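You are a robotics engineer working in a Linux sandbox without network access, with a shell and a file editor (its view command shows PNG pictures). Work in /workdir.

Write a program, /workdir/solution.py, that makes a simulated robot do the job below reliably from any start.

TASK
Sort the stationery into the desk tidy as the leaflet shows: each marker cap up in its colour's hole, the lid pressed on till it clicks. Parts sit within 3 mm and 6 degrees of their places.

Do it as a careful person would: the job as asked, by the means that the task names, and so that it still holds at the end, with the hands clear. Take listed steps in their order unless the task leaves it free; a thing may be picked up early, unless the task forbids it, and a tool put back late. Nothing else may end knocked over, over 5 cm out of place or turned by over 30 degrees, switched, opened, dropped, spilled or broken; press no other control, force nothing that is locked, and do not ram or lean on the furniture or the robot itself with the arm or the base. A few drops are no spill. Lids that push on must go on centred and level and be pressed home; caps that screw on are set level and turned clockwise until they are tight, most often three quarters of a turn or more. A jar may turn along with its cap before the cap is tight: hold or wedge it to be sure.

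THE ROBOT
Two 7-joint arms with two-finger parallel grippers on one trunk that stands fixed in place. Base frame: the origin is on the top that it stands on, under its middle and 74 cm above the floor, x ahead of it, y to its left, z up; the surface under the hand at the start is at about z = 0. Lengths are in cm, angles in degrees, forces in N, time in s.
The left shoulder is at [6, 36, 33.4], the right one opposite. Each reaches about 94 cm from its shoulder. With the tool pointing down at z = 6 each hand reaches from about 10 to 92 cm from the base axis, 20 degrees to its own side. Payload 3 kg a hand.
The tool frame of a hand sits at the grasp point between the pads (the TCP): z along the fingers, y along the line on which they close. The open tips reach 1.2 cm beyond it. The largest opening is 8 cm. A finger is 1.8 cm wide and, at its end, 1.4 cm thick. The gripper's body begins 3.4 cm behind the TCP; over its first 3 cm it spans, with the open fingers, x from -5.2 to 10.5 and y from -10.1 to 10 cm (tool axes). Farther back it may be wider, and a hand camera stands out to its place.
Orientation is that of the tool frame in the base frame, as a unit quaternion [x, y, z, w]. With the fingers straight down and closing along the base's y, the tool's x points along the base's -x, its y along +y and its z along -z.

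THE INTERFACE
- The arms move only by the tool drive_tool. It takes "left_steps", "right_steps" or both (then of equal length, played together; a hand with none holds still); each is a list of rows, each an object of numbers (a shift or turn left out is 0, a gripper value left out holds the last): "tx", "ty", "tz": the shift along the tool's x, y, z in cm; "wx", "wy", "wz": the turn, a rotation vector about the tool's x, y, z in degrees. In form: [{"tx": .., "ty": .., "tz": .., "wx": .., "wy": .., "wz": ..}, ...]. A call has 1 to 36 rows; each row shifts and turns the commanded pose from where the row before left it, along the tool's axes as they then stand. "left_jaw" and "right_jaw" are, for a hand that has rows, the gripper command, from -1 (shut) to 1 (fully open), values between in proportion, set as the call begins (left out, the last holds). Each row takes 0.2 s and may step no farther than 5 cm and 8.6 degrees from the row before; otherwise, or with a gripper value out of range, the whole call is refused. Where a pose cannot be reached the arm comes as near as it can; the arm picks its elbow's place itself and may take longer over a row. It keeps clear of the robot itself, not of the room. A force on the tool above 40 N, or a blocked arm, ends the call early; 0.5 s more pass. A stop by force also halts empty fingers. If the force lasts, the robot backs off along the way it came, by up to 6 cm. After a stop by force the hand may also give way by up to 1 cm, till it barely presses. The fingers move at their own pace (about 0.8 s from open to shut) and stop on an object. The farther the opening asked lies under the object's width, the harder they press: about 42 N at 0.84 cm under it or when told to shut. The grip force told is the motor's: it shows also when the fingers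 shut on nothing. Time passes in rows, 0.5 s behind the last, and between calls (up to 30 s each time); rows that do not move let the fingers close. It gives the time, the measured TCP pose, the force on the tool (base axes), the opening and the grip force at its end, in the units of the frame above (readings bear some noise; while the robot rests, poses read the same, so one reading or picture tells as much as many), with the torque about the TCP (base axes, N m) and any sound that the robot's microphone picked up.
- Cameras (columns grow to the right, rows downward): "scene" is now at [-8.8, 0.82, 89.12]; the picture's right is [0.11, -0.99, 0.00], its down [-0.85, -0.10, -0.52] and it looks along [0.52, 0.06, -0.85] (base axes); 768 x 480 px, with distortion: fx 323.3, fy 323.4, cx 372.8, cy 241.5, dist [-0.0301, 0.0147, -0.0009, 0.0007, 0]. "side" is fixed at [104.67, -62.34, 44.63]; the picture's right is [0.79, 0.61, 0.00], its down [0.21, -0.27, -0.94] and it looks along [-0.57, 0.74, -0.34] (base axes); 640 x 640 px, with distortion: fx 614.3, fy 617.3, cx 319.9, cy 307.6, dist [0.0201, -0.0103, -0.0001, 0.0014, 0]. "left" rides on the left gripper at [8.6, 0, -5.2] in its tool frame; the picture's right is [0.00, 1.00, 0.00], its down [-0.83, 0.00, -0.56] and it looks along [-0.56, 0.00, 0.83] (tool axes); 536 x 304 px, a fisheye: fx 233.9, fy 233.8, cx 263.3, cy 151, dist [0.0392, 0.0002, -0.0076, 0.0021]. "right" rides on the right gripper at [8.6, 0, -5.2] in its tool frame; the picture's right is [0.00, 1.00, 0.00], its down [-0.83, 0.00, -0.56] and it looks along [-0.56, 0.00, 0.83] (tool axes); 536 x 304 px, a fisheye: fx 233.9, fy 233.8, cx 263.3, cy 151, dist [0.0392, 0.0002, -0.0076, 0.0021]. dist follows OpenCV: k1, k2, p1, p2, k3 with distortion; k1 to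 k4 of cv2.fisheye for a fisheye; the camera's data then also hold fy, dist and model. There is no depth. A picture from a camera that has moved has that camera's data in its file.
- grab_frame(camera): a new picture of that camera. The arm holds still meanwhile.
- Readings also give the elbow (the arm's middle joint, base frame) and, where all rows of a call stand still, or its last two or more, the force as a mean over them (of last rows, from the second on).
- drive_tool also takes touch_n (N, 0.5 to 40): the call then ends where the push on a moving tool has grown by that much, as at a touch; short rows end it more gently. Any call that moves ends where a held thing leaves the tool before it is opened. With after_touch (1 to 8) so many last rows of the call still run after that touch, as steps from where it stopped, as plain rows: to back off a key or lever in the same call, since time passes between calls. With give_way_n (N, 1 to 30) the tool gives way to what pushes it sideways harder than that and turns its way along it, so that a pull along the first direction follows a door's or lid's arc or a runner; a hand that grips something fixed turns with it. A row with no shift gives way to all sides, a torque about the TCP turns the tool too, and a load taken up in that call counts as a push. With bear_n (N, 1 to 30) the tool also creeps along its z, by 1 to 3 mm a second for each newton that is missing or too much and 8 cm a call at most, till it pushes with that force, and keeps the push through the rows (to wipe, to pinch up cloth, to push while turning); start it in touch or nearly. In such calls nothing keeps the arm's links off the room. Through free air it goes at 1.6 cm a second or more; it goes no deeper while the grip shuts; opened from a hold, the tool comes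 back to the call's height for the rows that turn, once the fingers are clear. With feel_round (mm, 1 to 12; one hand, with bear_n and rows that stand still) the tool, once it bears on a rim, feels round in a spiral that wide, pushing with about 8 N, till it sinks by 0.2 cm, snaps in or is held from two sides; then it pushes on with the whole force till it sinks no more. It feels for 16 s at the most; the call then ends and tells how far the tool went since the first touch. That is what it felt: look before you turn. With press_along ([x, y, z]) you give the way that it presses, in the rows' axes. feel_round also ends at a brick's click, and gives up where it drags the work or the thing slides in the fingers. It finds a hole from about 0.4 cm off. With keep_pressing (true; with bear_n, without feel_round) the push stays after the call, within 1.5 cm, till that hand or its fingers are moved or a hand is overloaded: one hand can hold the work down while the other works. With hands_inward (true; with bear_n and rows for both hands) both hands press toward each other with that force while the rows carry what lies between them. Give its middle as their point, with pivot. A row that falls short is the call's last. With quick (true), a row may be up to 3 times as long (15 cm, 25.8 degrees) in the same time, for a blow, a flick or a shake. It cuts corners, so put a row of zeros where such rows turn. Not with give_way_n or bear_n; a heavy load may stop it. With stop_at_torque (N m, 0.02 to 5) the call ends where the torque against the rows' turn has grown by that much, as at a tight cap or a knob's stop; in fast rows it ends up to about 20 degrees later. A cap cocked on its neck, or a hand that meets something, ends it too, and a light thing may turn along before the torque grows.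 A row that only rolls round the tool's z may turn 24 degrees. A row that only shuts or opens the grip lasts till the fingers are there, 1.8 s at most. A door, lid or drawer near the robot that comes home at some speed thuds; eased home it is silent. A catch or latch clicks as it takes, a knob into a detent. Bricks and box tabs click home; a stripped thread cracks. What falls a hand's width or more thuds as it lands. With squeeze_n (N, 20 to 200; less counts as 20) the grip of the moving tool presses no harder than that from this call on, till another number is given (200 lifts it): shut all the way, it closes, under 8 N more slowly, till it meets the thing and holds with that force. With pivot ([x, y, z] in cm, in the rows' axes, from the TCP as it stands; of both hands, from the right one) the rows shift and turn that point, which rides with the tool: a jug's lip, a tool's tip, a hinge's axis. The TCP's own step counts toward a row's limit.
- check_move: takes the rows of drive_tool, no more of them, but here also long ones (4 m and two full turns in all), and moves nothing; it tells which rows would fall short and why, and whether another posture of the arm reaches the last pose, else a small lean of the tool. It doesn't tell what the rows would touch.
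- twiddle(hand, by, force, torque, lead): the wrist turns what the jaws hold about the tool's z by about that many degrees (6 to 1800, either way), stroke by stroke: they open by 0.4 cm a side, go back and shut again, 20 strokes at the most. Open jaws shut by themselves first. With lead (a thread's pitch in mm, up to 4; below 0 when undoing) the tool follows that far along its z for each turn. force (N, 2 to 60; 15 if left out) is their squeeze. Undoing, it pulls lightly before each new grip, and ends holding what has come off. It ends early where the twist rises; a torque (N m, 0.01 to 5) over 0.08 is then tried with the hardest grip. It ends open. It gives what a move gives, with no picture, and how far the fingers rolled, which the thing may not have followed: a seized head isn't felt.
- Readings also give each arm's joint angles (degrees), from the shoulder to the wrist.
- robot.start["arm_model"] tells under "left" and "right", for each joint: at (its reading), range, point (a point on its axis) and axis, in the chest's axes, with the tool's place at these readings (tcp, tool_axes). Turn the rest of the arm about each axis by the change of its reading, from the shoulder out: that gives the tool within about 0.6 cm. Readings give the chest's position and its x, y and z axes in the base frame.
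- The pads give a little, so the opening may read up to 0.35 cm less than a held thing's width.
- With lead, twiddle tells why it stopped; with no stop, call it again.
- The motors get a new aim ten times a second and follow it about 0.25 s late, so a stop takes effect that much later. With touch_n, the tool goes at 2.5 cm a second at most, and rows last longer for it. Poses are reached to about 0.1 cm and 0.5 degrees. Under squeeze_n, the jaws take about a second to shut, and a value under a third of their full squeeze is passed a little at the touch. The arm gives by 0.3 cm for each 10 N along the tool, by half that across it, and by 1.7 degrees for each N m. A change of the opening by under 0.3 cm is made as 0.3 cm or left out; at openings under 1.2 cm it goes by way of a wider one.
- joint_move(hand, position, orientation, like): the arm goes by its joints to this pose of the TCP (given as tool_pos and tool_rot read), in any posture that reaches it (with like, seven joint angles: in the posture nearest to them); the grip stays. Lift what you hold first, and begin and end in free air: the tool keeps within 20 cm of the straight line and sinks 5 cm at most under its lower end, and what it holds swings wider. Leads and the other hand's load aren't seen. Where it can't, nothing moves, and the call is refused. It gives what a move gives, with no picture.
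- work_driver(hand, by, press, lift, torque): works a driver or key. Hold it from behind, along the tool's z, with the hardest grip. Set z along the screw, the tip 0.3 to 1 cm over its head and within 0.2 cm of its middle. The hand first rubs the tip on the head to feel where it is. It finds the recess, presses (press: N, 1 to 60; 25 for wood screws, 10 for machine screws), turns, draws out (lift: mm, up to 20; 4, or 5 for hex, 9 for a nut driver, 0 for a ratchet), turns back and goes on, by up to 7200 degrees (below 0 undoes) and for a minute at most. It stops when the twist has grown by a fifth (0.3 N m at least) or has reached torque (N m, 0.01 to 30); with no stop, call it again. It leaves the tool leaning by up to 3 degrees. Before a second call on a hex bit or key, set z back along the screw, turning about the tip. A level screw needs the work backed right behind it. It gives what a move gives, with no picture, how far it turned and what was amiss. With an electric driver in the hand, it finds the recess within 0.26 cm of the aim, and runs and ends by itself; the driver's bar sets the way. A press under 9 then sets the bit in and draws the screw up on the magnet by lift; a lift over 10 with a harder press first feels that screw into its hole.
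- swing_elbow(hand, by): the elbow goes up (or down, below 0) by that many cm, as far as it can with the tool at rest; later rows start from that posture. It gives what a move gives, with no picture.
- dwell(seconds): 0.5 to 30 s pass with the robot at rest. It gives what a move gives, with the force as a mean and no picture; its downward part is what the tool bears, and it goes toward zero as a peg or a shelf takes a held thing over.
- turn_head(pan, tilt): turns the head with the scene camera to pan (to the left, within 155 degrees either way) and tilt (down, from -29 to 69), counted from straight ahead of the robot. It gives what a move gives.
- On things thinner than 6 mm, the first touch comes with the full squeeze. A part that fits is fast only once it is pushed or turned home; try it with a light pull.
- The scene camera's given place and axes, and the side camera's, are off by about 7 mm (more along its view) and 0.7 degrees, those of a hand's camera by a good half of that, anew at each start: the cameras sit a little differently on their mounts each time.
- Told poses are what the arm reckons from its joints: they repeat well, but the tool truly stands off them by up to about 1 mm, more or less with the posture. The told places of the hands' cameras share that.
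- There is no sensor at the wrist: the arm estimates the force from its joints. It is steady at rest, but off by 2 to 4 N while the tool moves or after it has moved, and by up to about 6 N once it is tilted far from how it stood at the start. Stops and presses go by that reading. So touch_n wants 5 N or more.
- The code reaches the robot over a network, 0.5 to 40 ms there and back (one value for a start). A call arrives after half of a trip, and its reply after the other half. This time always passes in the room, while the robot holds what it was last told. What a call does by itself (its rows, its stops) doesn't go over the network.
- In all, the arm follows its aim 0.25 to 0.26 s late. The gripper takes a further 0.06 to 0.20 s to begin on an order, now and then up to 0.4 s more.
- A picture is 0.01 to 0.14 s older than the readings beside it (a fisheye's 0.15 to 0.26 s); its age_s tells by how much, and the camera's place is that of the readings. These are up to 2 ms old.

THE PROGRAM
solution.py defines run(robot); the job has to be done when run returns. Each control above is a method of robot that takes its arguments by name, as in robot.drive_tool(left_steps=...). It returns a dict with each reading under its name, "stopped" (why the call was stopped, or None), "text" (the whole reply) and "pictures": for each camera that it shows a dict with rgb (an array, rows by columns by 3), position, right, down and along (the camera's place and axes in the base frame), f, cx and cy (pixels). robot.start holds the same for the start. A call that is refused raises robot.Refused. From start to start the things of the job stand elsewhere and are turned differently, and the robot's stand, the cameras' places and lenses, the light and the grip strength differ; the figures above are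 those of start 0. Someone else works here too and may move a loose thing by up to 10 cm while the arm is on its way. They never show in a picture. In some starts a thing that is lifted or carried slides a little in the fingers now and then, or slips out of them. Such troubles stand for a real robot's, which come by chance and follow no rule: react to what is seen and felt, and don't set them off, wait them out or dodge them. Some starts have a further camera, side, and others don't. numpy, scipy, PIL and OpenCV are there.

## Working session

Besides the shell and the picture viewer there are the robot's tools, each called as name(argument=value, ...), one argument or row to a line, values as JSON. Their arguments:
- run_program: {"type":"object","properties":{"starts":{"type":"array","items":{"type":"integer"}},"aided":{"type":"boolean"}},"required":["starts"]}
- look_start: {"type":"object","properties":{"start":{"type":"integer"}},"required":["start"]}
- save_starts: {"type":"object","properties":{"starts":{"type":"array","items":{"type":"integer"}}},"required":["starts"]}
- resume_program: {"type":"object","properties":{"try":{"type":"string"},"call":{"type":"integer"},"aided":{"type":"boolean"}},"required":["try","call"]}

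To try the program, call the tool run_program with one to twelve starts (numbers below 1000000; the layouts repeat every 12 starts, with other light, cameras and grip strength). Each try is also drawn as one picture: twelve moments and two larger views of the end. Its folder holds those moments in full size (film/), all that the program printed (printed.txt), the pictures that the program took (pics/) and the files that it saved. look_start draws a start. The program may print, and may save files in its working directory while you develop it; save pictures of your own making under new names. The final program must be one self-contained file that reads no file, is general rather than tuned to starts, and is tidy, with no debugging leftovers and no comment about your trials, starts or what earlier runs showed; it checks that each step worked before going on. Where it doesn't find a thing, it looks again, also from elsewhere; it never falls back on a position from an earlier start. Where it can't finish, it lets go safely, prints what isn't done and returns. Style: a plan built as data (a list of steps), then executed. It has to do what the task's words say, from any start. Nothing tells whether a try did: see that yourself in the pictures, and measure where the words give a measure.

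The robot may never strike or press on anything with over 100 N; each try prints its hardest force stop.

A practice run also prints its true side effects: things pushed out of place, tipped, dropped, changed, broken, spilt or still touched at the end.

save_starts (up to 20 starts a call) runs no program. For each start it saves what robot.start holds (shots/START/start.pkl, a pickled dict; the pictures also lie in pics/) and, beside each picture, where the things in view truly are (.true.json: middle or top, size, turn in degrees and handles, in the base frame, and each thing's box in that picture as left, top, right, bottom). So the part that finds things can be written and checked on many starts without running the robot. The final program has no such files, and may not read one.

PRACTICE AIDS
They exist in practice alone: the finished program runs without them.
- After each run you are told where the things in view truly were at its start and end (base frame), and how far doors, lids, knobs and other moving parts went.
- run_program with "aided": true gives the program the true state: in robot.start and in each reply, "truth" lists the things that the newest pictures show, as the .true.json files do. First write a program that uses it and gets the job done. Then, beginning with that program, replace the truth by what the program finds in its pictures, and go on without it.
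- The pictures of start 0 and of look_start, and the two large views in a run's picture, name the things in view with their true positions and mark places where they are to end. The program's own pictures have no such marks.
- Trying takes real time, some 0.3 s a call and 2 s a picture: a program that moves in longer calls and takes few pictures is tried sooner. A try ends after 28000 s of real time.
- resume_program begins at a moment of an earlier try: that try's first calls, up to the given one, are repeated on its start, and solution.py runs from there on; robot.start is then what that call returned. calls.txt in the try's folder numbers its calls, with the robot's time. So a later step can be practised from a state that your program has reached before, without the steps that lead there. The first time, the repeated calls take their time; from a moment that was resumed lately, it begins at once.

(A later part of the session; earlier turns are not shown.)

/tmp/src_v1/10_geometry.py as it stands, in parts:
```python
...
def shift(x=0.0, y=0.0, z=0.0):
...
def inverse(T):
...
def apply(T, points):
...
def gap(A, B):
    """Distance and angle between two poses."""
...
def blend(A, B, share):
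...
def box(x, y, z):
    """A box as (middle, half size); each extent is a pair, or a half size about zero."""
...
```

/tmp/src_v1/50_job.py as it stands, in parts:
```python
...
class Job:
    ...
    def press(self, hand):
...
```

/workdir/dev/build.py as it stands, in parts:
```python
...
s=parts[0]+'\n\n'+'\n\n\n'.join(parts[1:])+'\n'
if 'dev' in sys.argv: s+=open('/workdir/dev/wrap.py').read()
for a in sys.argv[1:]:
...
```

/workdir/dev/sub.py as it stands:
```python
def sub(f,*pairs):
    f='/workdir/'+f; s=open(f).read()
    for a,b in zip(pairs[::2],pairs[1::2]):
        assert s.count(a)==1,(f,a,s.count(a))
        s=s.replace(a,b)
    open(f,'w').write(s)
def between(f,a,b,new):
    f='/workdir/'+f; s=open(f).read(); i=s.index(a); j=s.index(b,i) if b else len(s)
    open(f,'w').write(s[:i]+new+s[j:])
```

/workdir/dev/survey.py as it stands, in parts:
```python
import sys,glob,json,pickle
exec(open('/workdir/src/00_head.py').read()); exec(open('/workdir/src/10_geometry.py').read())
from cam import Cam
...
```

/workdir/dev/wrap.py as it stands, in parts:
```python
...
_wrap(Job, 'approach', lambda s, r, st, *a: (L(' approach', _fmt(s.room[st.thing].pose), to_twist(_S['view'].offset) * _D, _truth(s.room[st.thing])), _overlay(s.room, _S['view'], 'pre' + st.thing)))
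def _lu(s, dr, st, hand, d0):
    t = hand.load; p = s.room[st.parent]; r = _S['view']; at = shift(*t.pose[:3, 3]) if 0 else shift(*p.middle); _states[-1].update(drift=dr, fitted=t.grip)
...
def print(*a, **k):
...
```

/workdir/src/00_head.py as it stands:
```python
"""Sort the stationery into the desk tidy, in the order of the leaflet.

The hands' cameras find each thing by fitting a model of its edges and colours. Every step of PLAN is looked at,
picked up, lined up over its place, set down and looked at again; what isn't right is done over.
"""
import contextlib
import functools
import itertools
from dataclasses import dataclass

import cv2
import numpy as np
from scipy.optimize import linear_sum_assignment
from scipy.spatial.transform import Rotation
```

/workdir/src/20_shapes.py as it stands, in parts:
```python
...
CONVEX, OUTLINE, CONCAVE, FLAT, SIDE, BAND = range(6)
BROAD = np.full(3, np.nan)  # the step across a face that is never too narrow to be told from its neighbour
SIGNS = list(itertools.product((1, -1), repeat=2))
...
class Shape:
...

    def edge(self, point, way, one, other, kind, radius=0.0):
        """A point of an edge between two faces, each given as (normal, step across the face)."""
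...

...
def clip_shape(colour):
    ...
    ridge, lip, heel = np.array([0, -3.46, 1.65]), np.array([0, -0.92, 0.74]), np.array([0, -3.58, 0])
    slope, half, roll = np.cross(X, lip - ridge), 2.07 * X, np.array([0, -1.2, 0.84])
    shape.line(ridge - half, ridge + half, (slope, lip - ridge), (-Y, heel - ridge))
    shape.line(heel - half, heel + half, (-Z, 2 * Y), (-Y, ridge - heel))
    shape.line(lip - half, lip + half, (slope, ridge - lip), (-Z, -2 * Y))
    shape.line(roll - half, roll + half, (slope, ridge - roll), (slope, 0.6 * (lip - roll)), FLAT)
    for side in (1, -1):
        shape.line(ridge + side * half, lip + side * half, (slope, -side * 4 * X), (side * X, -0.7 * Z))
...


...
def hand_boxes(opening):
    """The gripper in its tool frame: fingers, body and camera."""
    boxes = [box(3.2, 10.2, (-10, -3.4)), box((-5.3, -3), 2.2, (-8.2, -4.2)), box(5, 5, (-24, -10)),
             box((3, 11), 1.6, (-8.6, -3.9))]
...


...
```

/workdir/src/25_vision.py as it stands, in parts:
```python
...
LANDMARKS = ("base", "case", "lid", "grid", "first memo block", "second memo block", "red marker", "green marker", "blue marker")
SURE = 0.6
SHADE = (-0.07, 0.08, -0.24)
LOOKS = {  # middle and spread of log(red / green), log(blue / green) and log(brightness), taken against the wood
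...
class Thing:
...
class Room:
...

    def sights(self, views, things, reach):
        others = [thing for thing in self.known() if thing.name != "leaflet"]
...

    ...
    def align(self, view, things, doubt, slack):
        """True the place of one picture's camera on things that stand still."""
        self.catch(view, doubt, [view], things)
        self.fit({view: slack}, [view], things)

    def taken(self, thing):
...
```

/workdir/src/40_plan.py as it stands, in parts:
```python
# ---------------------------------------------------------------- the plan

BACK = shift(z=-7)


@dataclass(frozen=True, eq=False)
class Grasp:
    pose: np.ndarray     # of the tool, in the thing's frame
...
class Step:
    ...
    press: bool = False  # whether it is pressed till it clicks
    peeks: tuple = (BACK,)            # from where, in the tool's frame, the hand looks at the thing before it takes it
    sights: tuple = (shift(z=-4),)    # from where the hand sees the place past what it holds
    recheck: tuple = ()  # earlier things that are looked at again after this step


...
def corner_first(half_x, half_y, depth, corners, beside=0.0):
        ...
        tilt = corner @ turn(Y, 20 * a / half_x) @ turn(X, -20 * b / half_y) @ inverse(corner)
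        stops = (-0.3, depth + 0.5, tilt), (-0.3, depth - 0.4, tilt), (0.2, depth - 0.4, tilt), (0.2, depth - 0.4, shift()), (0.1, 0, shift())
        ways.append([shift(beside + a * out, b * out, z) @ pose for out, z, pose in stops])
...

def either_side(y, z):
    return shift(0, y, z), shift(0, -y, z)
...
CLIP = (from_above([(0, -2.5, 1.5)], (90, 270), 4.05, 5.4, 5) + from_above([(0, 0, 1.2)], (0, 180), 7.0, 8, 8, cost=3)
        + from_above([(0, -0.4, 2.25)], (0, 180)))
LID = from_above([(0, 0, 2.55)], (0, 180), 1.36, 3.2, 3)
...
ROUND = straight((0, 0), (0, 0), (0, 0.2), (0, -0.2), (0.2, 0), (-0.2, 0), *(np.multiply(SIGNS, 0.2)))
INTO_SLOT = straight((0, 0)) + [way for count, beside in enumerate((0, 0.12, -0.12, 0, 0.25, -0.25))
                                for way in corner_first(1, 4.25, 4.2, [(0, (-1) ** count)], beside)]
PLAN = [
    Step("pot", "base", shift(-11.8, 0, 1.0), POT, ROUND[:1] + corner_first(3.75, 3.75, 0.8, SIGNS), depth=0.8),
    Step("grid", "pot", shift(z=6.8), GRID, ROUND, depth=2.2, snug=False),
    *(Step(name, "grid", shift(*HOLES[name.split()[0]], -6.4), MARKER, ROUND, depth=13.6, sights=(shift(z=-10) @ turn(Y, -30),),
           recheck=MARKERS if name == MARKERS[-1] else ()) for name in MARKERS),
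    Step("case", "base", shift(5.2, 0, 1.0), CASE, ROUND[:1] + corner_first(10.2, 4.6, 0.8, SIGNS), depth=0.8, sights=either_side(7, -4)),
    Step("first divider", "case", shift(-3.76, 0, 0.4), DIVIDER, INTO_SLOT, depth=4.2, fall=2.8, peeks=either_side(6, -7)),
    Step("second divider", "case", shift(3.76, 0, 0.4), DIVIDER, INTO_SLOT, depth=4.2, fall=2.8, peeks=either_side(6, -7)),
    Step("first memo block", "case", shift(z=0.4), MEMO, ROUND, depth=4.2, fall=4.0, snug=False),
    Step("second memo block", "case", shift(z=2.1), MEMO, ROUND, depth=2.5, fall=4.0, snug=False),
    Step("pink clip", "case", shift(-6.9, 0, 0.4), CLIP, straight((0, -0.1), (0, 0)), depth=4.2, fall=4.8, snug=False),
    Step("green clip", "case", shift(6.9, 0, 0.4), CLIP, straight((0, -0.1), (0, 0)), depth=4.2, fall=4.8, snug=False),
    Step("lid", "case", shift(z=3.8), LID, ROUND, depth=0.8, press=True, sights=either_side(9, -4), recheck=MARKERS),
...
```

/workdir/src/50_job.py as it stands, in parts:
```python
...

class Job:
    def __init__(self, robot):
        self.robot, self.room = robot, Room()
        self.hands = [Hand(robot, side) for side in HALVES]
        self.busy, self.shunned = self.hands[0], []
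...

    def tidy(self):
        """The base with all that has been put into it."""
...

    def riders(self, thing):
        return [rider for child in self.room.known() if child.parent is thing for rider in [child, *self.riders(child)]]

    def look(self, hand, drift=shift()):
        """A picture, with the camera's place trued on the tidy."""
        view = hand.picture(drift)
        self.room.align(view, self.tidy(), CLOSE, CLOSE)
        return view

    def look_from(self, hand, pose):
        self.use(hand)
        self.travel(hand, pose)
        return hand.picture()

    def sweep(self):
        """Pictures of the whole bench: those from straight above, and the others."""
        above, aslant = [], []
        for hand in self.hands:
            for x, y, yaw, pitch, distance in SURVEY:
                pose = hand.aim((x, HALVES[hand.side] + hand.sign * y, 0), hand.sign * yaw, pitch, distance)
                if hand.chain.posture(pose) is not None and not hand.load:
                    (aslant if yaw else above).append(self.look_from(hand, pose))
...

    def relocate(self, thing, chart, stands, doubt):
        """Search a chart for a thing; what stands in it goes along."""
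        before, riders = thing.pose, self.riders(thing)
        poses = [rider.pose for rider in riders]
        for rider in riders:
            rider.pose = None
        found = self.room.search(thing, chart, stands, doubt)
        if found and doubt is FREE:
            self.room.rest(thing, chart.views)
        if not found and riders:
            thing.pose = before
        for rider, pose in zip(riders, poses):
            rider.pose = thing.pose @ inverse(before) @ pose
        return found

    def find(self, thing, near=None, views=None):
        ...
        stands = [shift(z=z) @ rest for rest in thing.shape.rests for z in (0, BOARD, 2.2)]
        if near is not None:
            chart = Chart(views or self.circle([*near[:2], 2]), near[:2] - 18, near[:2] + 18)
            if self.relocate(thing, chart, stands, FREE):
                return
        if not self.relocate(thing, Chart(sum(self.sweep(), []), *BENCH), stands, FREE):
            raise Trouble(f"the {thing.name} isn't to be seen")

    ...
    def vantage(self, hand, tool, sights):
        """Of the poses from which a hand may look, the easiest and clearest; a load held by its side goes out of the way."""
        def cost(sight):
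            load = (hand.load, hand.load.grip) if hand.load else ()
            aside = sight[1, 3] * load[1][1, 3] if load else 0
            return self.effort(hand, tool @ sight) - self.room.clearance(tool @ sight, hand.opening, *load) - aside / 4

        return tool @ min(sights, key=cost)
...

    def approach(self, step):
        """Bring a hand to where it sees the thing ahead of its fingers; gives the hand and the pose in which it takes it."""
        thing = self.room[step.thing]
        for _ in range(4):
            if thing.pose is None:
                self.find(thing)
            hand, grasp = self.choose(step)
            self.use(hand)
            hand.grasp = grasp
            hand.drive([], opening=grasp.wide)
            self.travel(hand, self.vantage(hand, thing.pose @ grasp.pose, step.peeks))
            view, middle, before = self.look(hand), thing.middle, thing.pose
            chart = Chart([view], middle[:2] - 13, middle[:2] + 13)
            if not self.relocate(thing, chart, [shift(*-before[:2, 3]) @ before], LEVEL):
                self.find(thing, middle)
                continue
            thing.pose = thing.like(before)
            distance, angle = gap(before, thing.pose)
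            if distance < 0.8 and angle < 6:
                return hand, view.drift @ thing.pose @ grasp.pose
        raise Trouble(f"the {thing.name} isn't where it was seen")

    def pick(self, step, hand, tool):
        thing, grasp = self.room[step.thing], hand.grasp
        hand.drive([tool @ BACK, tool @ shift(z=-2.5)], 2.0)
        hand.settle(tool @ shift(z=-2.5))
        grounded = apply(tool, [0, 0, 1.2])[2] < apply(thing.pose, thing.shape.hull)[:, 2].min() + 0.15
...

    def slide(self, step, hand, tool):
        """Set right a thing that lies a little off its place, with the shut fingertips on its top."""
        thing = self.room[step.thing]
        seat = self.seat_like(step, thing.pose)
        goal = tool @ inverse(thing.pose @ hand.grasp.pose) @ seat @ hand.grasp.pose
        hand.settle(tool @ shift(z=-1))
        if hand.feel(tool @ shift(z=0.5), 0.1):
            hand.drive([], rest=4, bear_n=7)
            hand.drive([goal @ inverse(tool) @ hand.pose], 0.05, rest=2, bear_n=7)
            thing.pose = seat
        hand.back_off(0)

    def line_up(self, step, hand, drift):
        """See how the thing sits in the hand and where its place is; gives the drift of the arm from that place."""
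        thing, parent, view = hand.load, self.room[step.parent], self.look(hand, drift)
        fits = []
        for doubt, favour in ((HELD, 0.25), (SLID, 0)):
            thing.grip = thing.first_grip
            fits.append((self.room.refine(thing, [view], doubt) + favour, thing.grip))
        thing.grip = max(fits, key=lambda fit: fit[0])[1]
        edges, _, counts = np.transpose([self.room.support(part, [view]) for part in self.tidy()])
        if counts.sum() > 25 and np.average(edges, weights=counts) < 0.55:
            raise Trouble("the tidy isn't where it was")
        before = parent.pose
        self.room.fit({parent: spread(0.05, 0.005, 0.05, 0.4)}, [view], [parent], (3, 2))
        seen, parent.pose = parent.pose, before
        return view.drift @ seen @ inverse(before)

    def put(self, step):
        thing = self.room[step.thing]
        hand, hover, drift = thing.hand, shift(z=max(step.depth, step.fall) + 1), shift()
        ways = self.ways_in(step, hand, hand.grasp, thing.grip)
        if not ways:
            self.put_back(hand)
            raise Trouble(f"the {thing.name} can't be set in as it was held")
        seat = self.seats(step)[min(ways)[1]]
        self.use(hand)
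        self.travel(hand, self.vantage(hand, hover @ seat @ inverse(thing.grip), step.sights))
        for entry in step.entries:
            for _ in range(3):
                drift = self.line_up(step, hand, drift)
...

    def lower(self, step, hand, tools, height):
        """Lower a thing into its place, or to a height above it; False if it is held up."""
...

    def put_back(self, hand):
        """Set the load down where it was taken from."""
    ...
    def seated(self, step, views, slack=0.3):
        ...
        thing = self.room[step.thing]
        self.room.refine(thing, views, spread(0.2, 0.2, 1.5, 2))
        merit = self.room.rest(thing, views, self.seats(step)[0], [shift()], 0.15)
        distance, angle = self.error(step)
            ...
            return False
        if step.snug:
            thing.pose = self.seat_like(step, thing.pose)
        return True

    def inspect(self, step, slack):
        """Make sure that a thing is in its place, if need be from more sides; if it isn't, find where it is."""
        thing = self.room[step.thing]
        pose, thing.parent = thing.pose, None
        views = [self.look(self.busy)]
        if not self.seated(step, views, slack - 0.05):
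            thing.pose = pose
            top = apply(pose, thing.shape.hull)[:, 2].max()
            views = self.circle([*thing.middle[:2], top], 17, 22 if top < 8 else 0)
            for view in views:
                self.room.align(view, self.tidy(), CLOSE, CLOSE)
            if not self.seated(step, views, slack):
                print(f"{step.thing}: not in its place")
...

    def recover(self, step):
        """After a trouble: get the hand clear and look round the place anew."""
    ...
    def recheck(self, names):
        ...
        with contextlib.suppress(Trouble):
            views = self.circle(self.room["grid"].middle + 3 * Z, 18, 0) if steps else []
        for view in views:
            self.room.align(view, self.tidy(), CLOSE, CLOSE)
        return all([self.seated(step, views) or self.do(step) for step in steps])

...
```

View /tmp/m.jpg

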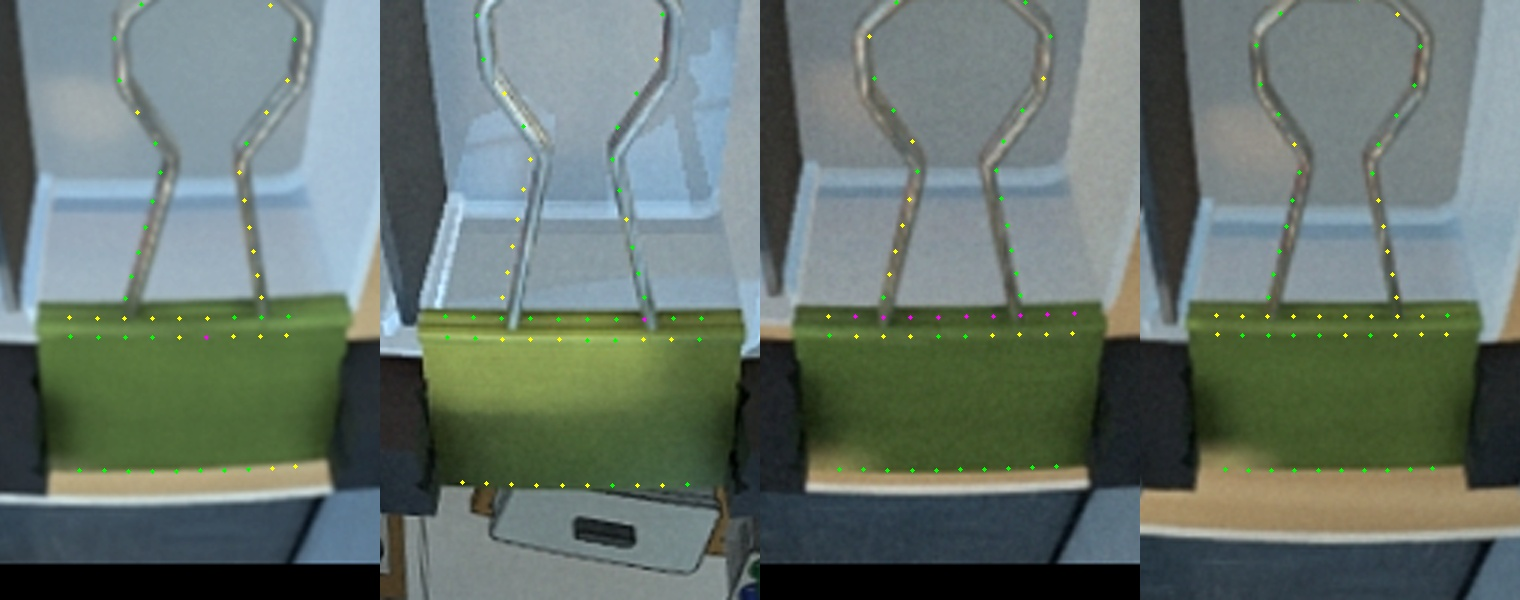

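```bash
cd /workdir && cat > /tmp/e.py <<'E'
exec(open('dev/sub.py').read())
sub('src/20_shapes.py',
'''    shape.line(lip - half, lip + half, (slope, ridge - lip), (-Z, -2 * Y))
    shape.line(roll - half, roll + half, (slope, ridge - roll), (slope, 0.6 * (lip - roll)), FLAT)
''','''    shape.line(lip - half, lip + half, (slope, BROAD), (Y, BROAD), OUTLINE)
    shape.line(chin - half, chin + half, (-Z, BROAD), (Y, BROAD), OUTLINE)
''','''    slope, half, roll = np.cross(X, lip - ridge), 2.07 * X, np.array([0, -1.2, 0.84])
''','''    slope, half, chin = np.cross(X, lip - ridge), 2.07 * X, lip - 0.3 * Z
''')
E
python3 /tmp/e.py; REFIT=clip python3 dev/t21.py 017; cat dev/t18.py | head -20
```

```text
pink clip  n 6 first mean [0.05 0.01] sd [0.06 0.08] max [0.12 0.15] | fitted mean [0.06 0.03] sd [0.11 0.04] max [0.16 0.1 ]
green clip n 6 first mean [ 0.   -0.04] sd [0.09 0.04] max [0.12 0.11] | fitted mean [ 0.01 -0.05] sd [0.1  0.03] max [0.19 0.09]
exec(open('/workdir/dev/st.py').read())
for name in sys.argv[1:]:
    r=Run(name); n=sum(st['things']['base'][0] is None for st in r.states); views=[r.view(k) for k in range(n)]; old=r.room(n)
    oldm={st['side']:st['mount'] for st in r.states[n:]}
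    above=[v for v in views if abs(abs(heading(v.tool))-180)<5]; room=Room(); t0=time.time(); room.survey(above,[v for v in views if v not in above])
    tr={}
    for st in r.states[:n]:
        for t in st['truth']: tr[(t['name'],tuple(t['centre']))]=t
    def err(room):
        E=[]
        for t in room.known():
            if t.name in('leaflet','holder'): continue
            d=np.array([t.middle[:2]-x['centre'][:2] for x in tr.values()]); E.append(d[np.linalg.norm(d,axis=1).argmin()])
        E=np.array(E); return '%d mean %s sd %s max %.2f'%(len(E),E.mean(0),E.std(0),np.abs(E).max())
    print(name,'old',err(old),'| new',err(room),'%.0fs'%(time.time()-t0))
    for side,h in r.hs.items(): print('    ',side,to_twist(h.mount)*[1,1,1,57,57,57],'change',to_twist(inverse(oldm.get(side,h.mount))@h.mount)*[1,1,1,57,57,57],np.round(room.support(h.fingers,views),2))
    pickle.dump(({s:h.mount for s,h in r.hs.items()},{n:t.pose for n,t in room.things.items()}),open(r.run+'/new.pkl','wb'))
```

```bash
cd /workdir && cat > /tmp/e.py <<'E'
exec(open('dev/sub.py').read())
J='src/50_job.py'; P='src/40_plan.py'
sub('src/20_shapes.py','''    def edge(self, point''','''    def joined(self, parts):
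        """This shape with others in it, each given with its pose, as one."""
        whole = copy.copy(self)
        whole.hides_itself = self.hides_itself or bool(parts)
        for shape, pose in parts:
            ways = (shape.edges[:, 3:18].reshape(-1, 5, 3) @ pose[:3, :3].T).reshape(-1, 15)
            boxes = np.stack([apply(pose, shape.boxes[:, 0]), shape.boxes[:, 1] @ np.abs(pose[:3, :3]).T], 1)
            whole.edges = np.vstack([whole.edges, np.c_[apply(pose, shape.edges[:, :3]), ways, shape.edges[:, 18:]]])
            whole.boxes = np.vstack([whole.boxes, boxes])
        return whole

    def edge(self, point''','box(3.2, 10.2, (-10, -3.4))','box(3.2, 10, (-10, -3.4))')
sub('src/00_head.py','import contextlib\n','import contextlib\nimport copy\n')
sub('src/25_vision.py','''        """True the place of one picture's camera on things that stand still."""
        self.catch(view, doubt, [view], things)
        self.fit({view: slack}, [view], things)
''','''        """True the place of one picture's camera on things that stand still, if it shows enough of them."""
        if sum(sight.count for sight in self.sights([view], things, 2)) > ENOUGH:
            self.catch(view, doubt, [view], things)
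            self.fit({view: slack}, [view], things)
''','SURE = 0.6\n','SURE, ENOUGH = 0.6, 25  # the merit from which a fit is believed, and the count of edges\n',
'''    def sights(self, views''','''    def riders(self, thing):
        """All that has been put into a thing."""
        return [rider for child in self.known() if child.parent is thing for rider in [child, *self.riders(child)]]

    def tidy(self):
        return [self["base"], *self.riders(self["base"])]

    @contextlib.contextmanager
    def as_one(self, thing):
        """Within this, a thing and its riders count as one piece; if that is lost, it is taken to stand as it stood."""
        shape, before = thing.shape, thing.pose
        places = {rider: inverse(before) @ rider.pose for rider in self.riders(thing)}
        thing.shape = shape.joined([(rider.shape, place) for rider, place in places.items()])
        for rider in places:
            rider.pose = None
        yield
        thing.shape, thing.pose = shape, before if places and thing.pose is None else thing.pose
        for rider, place in places.items():
            rider.pose = thing.pose @ place

    def sights(self, views''')
between(J,'    def tidy(self)','    def look_from','')
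sub(J,'''    def relocate(self, thing, chart, stands, doubt):
        """Search a chart for a thing; what stands in it goes along."""
        before, riders = thing.pose, self.riders(thing)
        poses = [rider.pose for rider in riders]
        for rider in riders:
            rider.pose = None
        found = self.room.search(thing, chart, stands, doubt)
        if found and doubt is FREE:
            self.room.rest(thing, chart.views)
        if not found and riders:
            thing.pose = before
        for rider, pose in zip(riders, poses):
            rider.pose = thing.pose @ inverse(before) @ pose
        return found
''','''    def behold(self, point, top):
        """Close pictures of a place in the tidy from three sides, trued on the tidy after it has been trued on them."""
        views, base = self.circle([*point[:2], top], 17, 22 if top < 8 else 0), self.room["base"]
        with self.room.as_one(base):
            self.room.refine(base, views, spread(0.2, 0.005, 0.05, 0.7))
        for view in views:
            self.room.align(view, self.room.tidy(), CLOSE, CLOSE)
        return views

    def relocate(self, thing, views, low, high, stands, doubt):
        """Search pictures for a thing, between two corners; what stands in it goes along."""
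        with self.room.as_one(thing):
            found = bool(views) and self.room.search(thing, Chart(views, low, high), stands, doubt)
            if found and doubt is FREE:
                self.room.rest(thing, views)
        return found
''','''        if near is not None:
            chart = Chart(views or self.circle([*near[:2], 2]), near[:2] - 18, near[:2] + 18)
            if self.relocate(thing, chart, stands, FREE):
                return
        if not self.relocate(thing, Chart(sum(self.sweep(), []), *BENCH), stands, FREE):
''','''        if near is not None and self.relocate(thing, views or self.circle([*near[:2], 2]), near[:2] - 18, near[:2] + 18, stands, FREE):
            return
        if not self.relocate(thing, sum(self.sweep(), []), *BENCH, stands, FREE):
''')
between(J,'    def approach','    def pick','''    def approach(self, step):
        """Bring a hand to where it sees the thing ahead of its fingers; gives the hand and the pose in which it takes it."""
        thing = self.room[step.thing]
        for _ in range(4):
            if thing.pose is None:
                self.find(thing)
            views = self.circle(thing.middle, 20) if step.wary else []
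            hand, grasp = self.choose(step)
            self.use(hand)
            hand.grasp, middle, before = grasp, thing.middle, thing.pose
            hand.drive([], opening=grasp.wide)
            views.append(self.look_from(hand, before @ grasp.pose @ BACK))
            if grasp.width and not self.relocate(thing, views, middle[:2] - 13, middle[:2] + 13, [shift(*-before[:2, 3]) @ before], LEVEL):
                self.find(thing, middle)
                continue
            thing.pose = thing.like(before)
            if np.less(gap(before, thing.pose), (0.8, 6)).all():
                return hand, thing.pose @ grasp.pose
        raise Trouble(f"the {thing.name} isn't where it was seen")

''')
between(J,'    def slide','    def lower','''    def slide(self, step, hand, tool):
        """Set right a thing that lies a little off its place, with the shut fingertips on its top."""
        thing = self.room[step.thing]
        seat = self.seat_like(step, thing.pose)
        hand.settle(tool @ shift(z=-1))
        if hand.feel(tool @ shift(z=0.5), 0.1):
            hand.drive([], rest=4, bear_n=7)
            hand.drive([seat @ inverse(thing.pose) @ hand.pose], 0.05, rest=2, bear_n=7)
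            thing.pose = seat
        hand.back_off(0)

    def line_up(self, step, hand, drift, bumped):
        """See how the thing sits in the hand and where its place is; gives the drift of the arm from that place."""
        thing, parent, view, fits = hand.load, self.room[step.parent], hand.picture(drift), []
        for doubt, favour in ((HELD, 0.03 if bumped else 0.25), (SLID, 0)):
            thing.grip = thing.first_grip
            self.room.refine(thing, [view], doubt)
            edges = self.room.support(thing, [view])[0]
            fits.append((edges + favour, edges, thing.grip))
        _, edges, thing.grip = max(fits, key=lambda fit: fit[0])
        if edges < 0.4 and self.lay_loose(thing):
            thing.grip = thing.first_grip
            self.give_up(hand, "doesn't sit in the hand as it should")
        self.room.align(view, self.room.tidy(), CLOSE, CLOSE)
        edges, _, counts = np.transpose([self.room.support(part, [view]) for part in self.room.tidy()])
        if counts.sum() > 2 * ENOUGH and np.average(edges, weights=counts) < 0.55:
            raise Trouble("the tidy isn't where it was")
        before = parent.pose
        if self.room.support(parent, [view])[2] > ENOUGH:
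            self.room.fit({parent: spread(0.03, 0.005, 0.05, 0.2)}, [view], [parent], (3, 2))
        seen, parent.pose = parent.pose, before
        return view.drift @ seen @ inverse(before)

    def put(self, step):
        thing = self.room[step.thing]
        hand, hover = thing.hand, shift(z=max(step.depth, step.fall) + 1)
        ways = self.ways_in(step, hand, hand.grasp, thing.grip)
        if not ways:
            self.give_up(hand, "can't be set in as it was held")
        seat = self.seats(step)[min(ways)[1]]
        self.use(hand)
        for entry in step.entries:
            self.travel(hand, self.vantage(hand, hover @ seat @ inverse(thing.grip), step.sights))
            drift = shift()
            for _ in range(2):
                drift = self.line_up(step, hand, drift, entry is not step.entries[0])
                tools = [drift @ seat @ pose @ inverse(thing.grip) for pose in entry]
                hand.settle(hover @ tools[-1])
            height, hand.clicked = min(self.headroom(step, seat @ inverse(thing.grip), hand.grasp)[0], step.fall), False
            if self.lower(step, hand, tools, height) and (not step.press or hand.press()):
                hand.drop()
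                thing.pose = seat
                return hand.back_off(hand.grasp.loose)
            hand.drive([hover @ tools[-1]], 1.0, rest=2)
        if self.lay_loose(thing):
            self.give_up(hand, "doesn't go in")
        raise Trouble(f"the {thing.name} doesn't go in")

''')
sub(J,'''    def put_back(self, hand):''','''    def lay_loose(self, thing):
        """Whether a thing was taken from the bare board or bench, where it can be laid again."""
        return apply(thing.origin, thing.shape.hull)[:, 2].min() < BOARD + 0.25

    def give_up(self, hand, why):
        """Put the load back, to take it anew."""
        name = hand.load.name
        self.put_back(hand)
        raise Trouble(f"the {name} {why}")

    def put_back(self, hand):''',
'''        hand.drive([tool @ BACK, tool @ shift(z=-2.5)], 2.0)
''','''        hand.drive([tool @ shift(z=-2.5)], 2.0)
''',
'''        """Of the poses from which a hand may look, the easiest and clearest; a load held by its side goes out of the way."""
        def cost(sight):
            load = (hand.load, hand.load.grip) if hand.load else ()
            aside = sight[1, 3] * load[1][1, 3] if load else 0
            return self.effort(hand, tool @ sight) - self.room.clearance(tool @ sight, hand.opening, *load) - aside / 4
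''','''        """Of the poses from which a hand may look, the easiest and clearest; a load held by its side goes out of the way."""
        def cost(sight):
            room = self.room.clearance(tool @ sight, hand.opening, hand.load, hand.load.grip)
            return self.effort(hand, tool @ sight) - room - sight[1, 3] * hand.load.grip[1, 3] / 4
''',
'''        if step.snug:
            thing.pose = self.seat_like(step, thing.pose)
''','''        if step.snug:
            thing.pose = blend(self.seat_like(step, thing.pose), thing.pose, 0.5)
        thing.parent = self.room[step.parent]
''','''        self.room.refine(thing, views, spread(0.2, 0.2, 1.5, 2))
''','''        thing.parent = None
        self.room.refine(thing, views, spread(0.2, 0.2, 1.5, 2))
''','''            views = self.circle(self.room["grid"].middle + 3 * Z, 18, 0) if steps else []
        for view in views:
            self.room.align(view, self.tidy(), CLOSE, CLOSE)
''','''            views = self.behold(self.room["grid"].middle, 14) if steps else []
''')
between(J,'    def inspect','    def recover','''    def inspect(self, step, slack):
        """Make sure that a thing is in its place; if it isn't, find where it is."""
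        thing = self.room[step.thing]
        views = self.behold(thing.middle, apply(thing.pose, thing.shape.hull)[:, 2].max())
        if self.seated(step, views, slack):
            return True
        print(f"{step.thing}: not in its place")
        if self.room.merit(thing, views) < SURE + 0.1 and self.room.refine(thing, views, spread(0.5, 0.5, 5, 6)) < SURE + 0.1:
            self.find(thing, thing.middle, views)
        return False

''')
sub(P,'''    peeks: tuple = (BACK,)            # from where, in the tool's frame, the hand looks at the thing before it takes it
    sights: tuple = (shift(z=-4),)    # from where the hand sees the place past what it holds
''','''    wary: bool = False   # whether it is looked at from three sides before it is taken
    sights: tuple = (shift(z=-4),)  # from where, in the tool's frame, the hand sees the place past what it holds
''','from_above([(0, -0.4, 2.25)], (0, 180))','from_above([(0, 0.9, 1.75)], (0, 180))',
'''def either_side''','''def tail_first(*offsets):
    """Ways in for a marker that may hang askew: its tail goes in beside the middle, then the hole sets it upright."""
    return [[shift(*offset, 9.6), shift(*offset, 7.5), shift(z=6), shift()] for offset in offsets]


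def either_side''',
'INTO_SLOT =','INTO_HOLE = ROUND[:2] + tail_first((0, 0.35), (0, -0.35), (0.3, 0), (-0.3, 0), (0, 0.7), (0, -0.7))\nINTO_SLOT =',
'POT, ROUND[:1] + corner_first(','POT, corner_first(','MARKER, ROUND, depth','MARKER, INTO_HOLE, depth',
'CASE, ROUND[:1] + corner_first(10.2, 4.6, 0.8, SIGNS), depth=0.8, sights','CASE, corner_first(10.2, 4.6, 0.8, SIGNS), depth=0.8, wary=True, sights',
'(-3.76, 0, 0.4), DIVIDER, INTO_SLOT, depth=4.2, fall=2.8, peeks=either_side(6, -7)','(-3.76, 0, 0.4), DIVIDER, INTO_SLOT, depth=4.2, fall=2.8, wary=True',
'(3.76, 0, 0.4), DIVIDER, INTO_SLOT, depth=4.2, fall=2.8, peeks=either_side(6, -7)','(3.76, 0, 0.4), DIVIDER, INTO_SLOT, depth=4.2, fall=2.8, wary=True',
'(-6.9, 0, 0.4), CLIP, straight((0, -0.1), (0, 0))','(-6.9, 0, 0.4), CLIP, straight((0, -0.15), (0, 0))',
'(6.9, 0, 0.4), CLIP, straight((0, -0.1), (0, 0))','(6.9, 0, 0.4), CLIP, ROUND',
'(0.2, depth - 0.4, tilt), (0.2, depth - 0.4, shift()), (0.1, 0, shift())','(0.17, depth - 0.4, tilt), (0.17, depth - 0.4, shift()), (0.07, 0, shift())',
'the plan\n\nBACK = shift(z=-7)\n\n\n','the plan\n\n\n')
sub(J,'\n\n\nclass Job','\nBACK = shift(z=-7)\n\n\nclass Job')
sub('dev/wrap.py','def _lu(s, dr, st, hand, d0):','def _lu(s, dr, st, hand, *a):')
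E
python3 /tmp/e.py; grep -n "self.tidy\|self.riders\|self.look(" src/*.py; sed -n '/def review/,/^    # ---/p' src/50_job.py
```

```text
src/25_vision.py:279:        return [rider for child in self.known() if child.parent is thing for rider in [child, *self.riders(child)]]
src/25_vision.py:282:        return [self["base"], *self.riders(self["base"])]
src/25_vision.py:288:        places = {rider: inverse(before) @ rider.pose for rider in self.riders(thing)}
    def review(self, point):
        """Look round a place anew, for the tidy and the loose things there."""
        views = self.circle([*point[:2], 2])
        for thing in self.room.known():
            if not thing.hand and not thing.parent and thing.name not in ("holder", "leaflet"):
                edges, _, count = self.room.support(thing, views)
                if np.linalg.norm(thing.middle[:2] - point[:2]) < 20 and count > 30 and edges < SURE:
                    self.find(thing, thing.middle, views)

    # ------------------------------------------------------------ choosing
```

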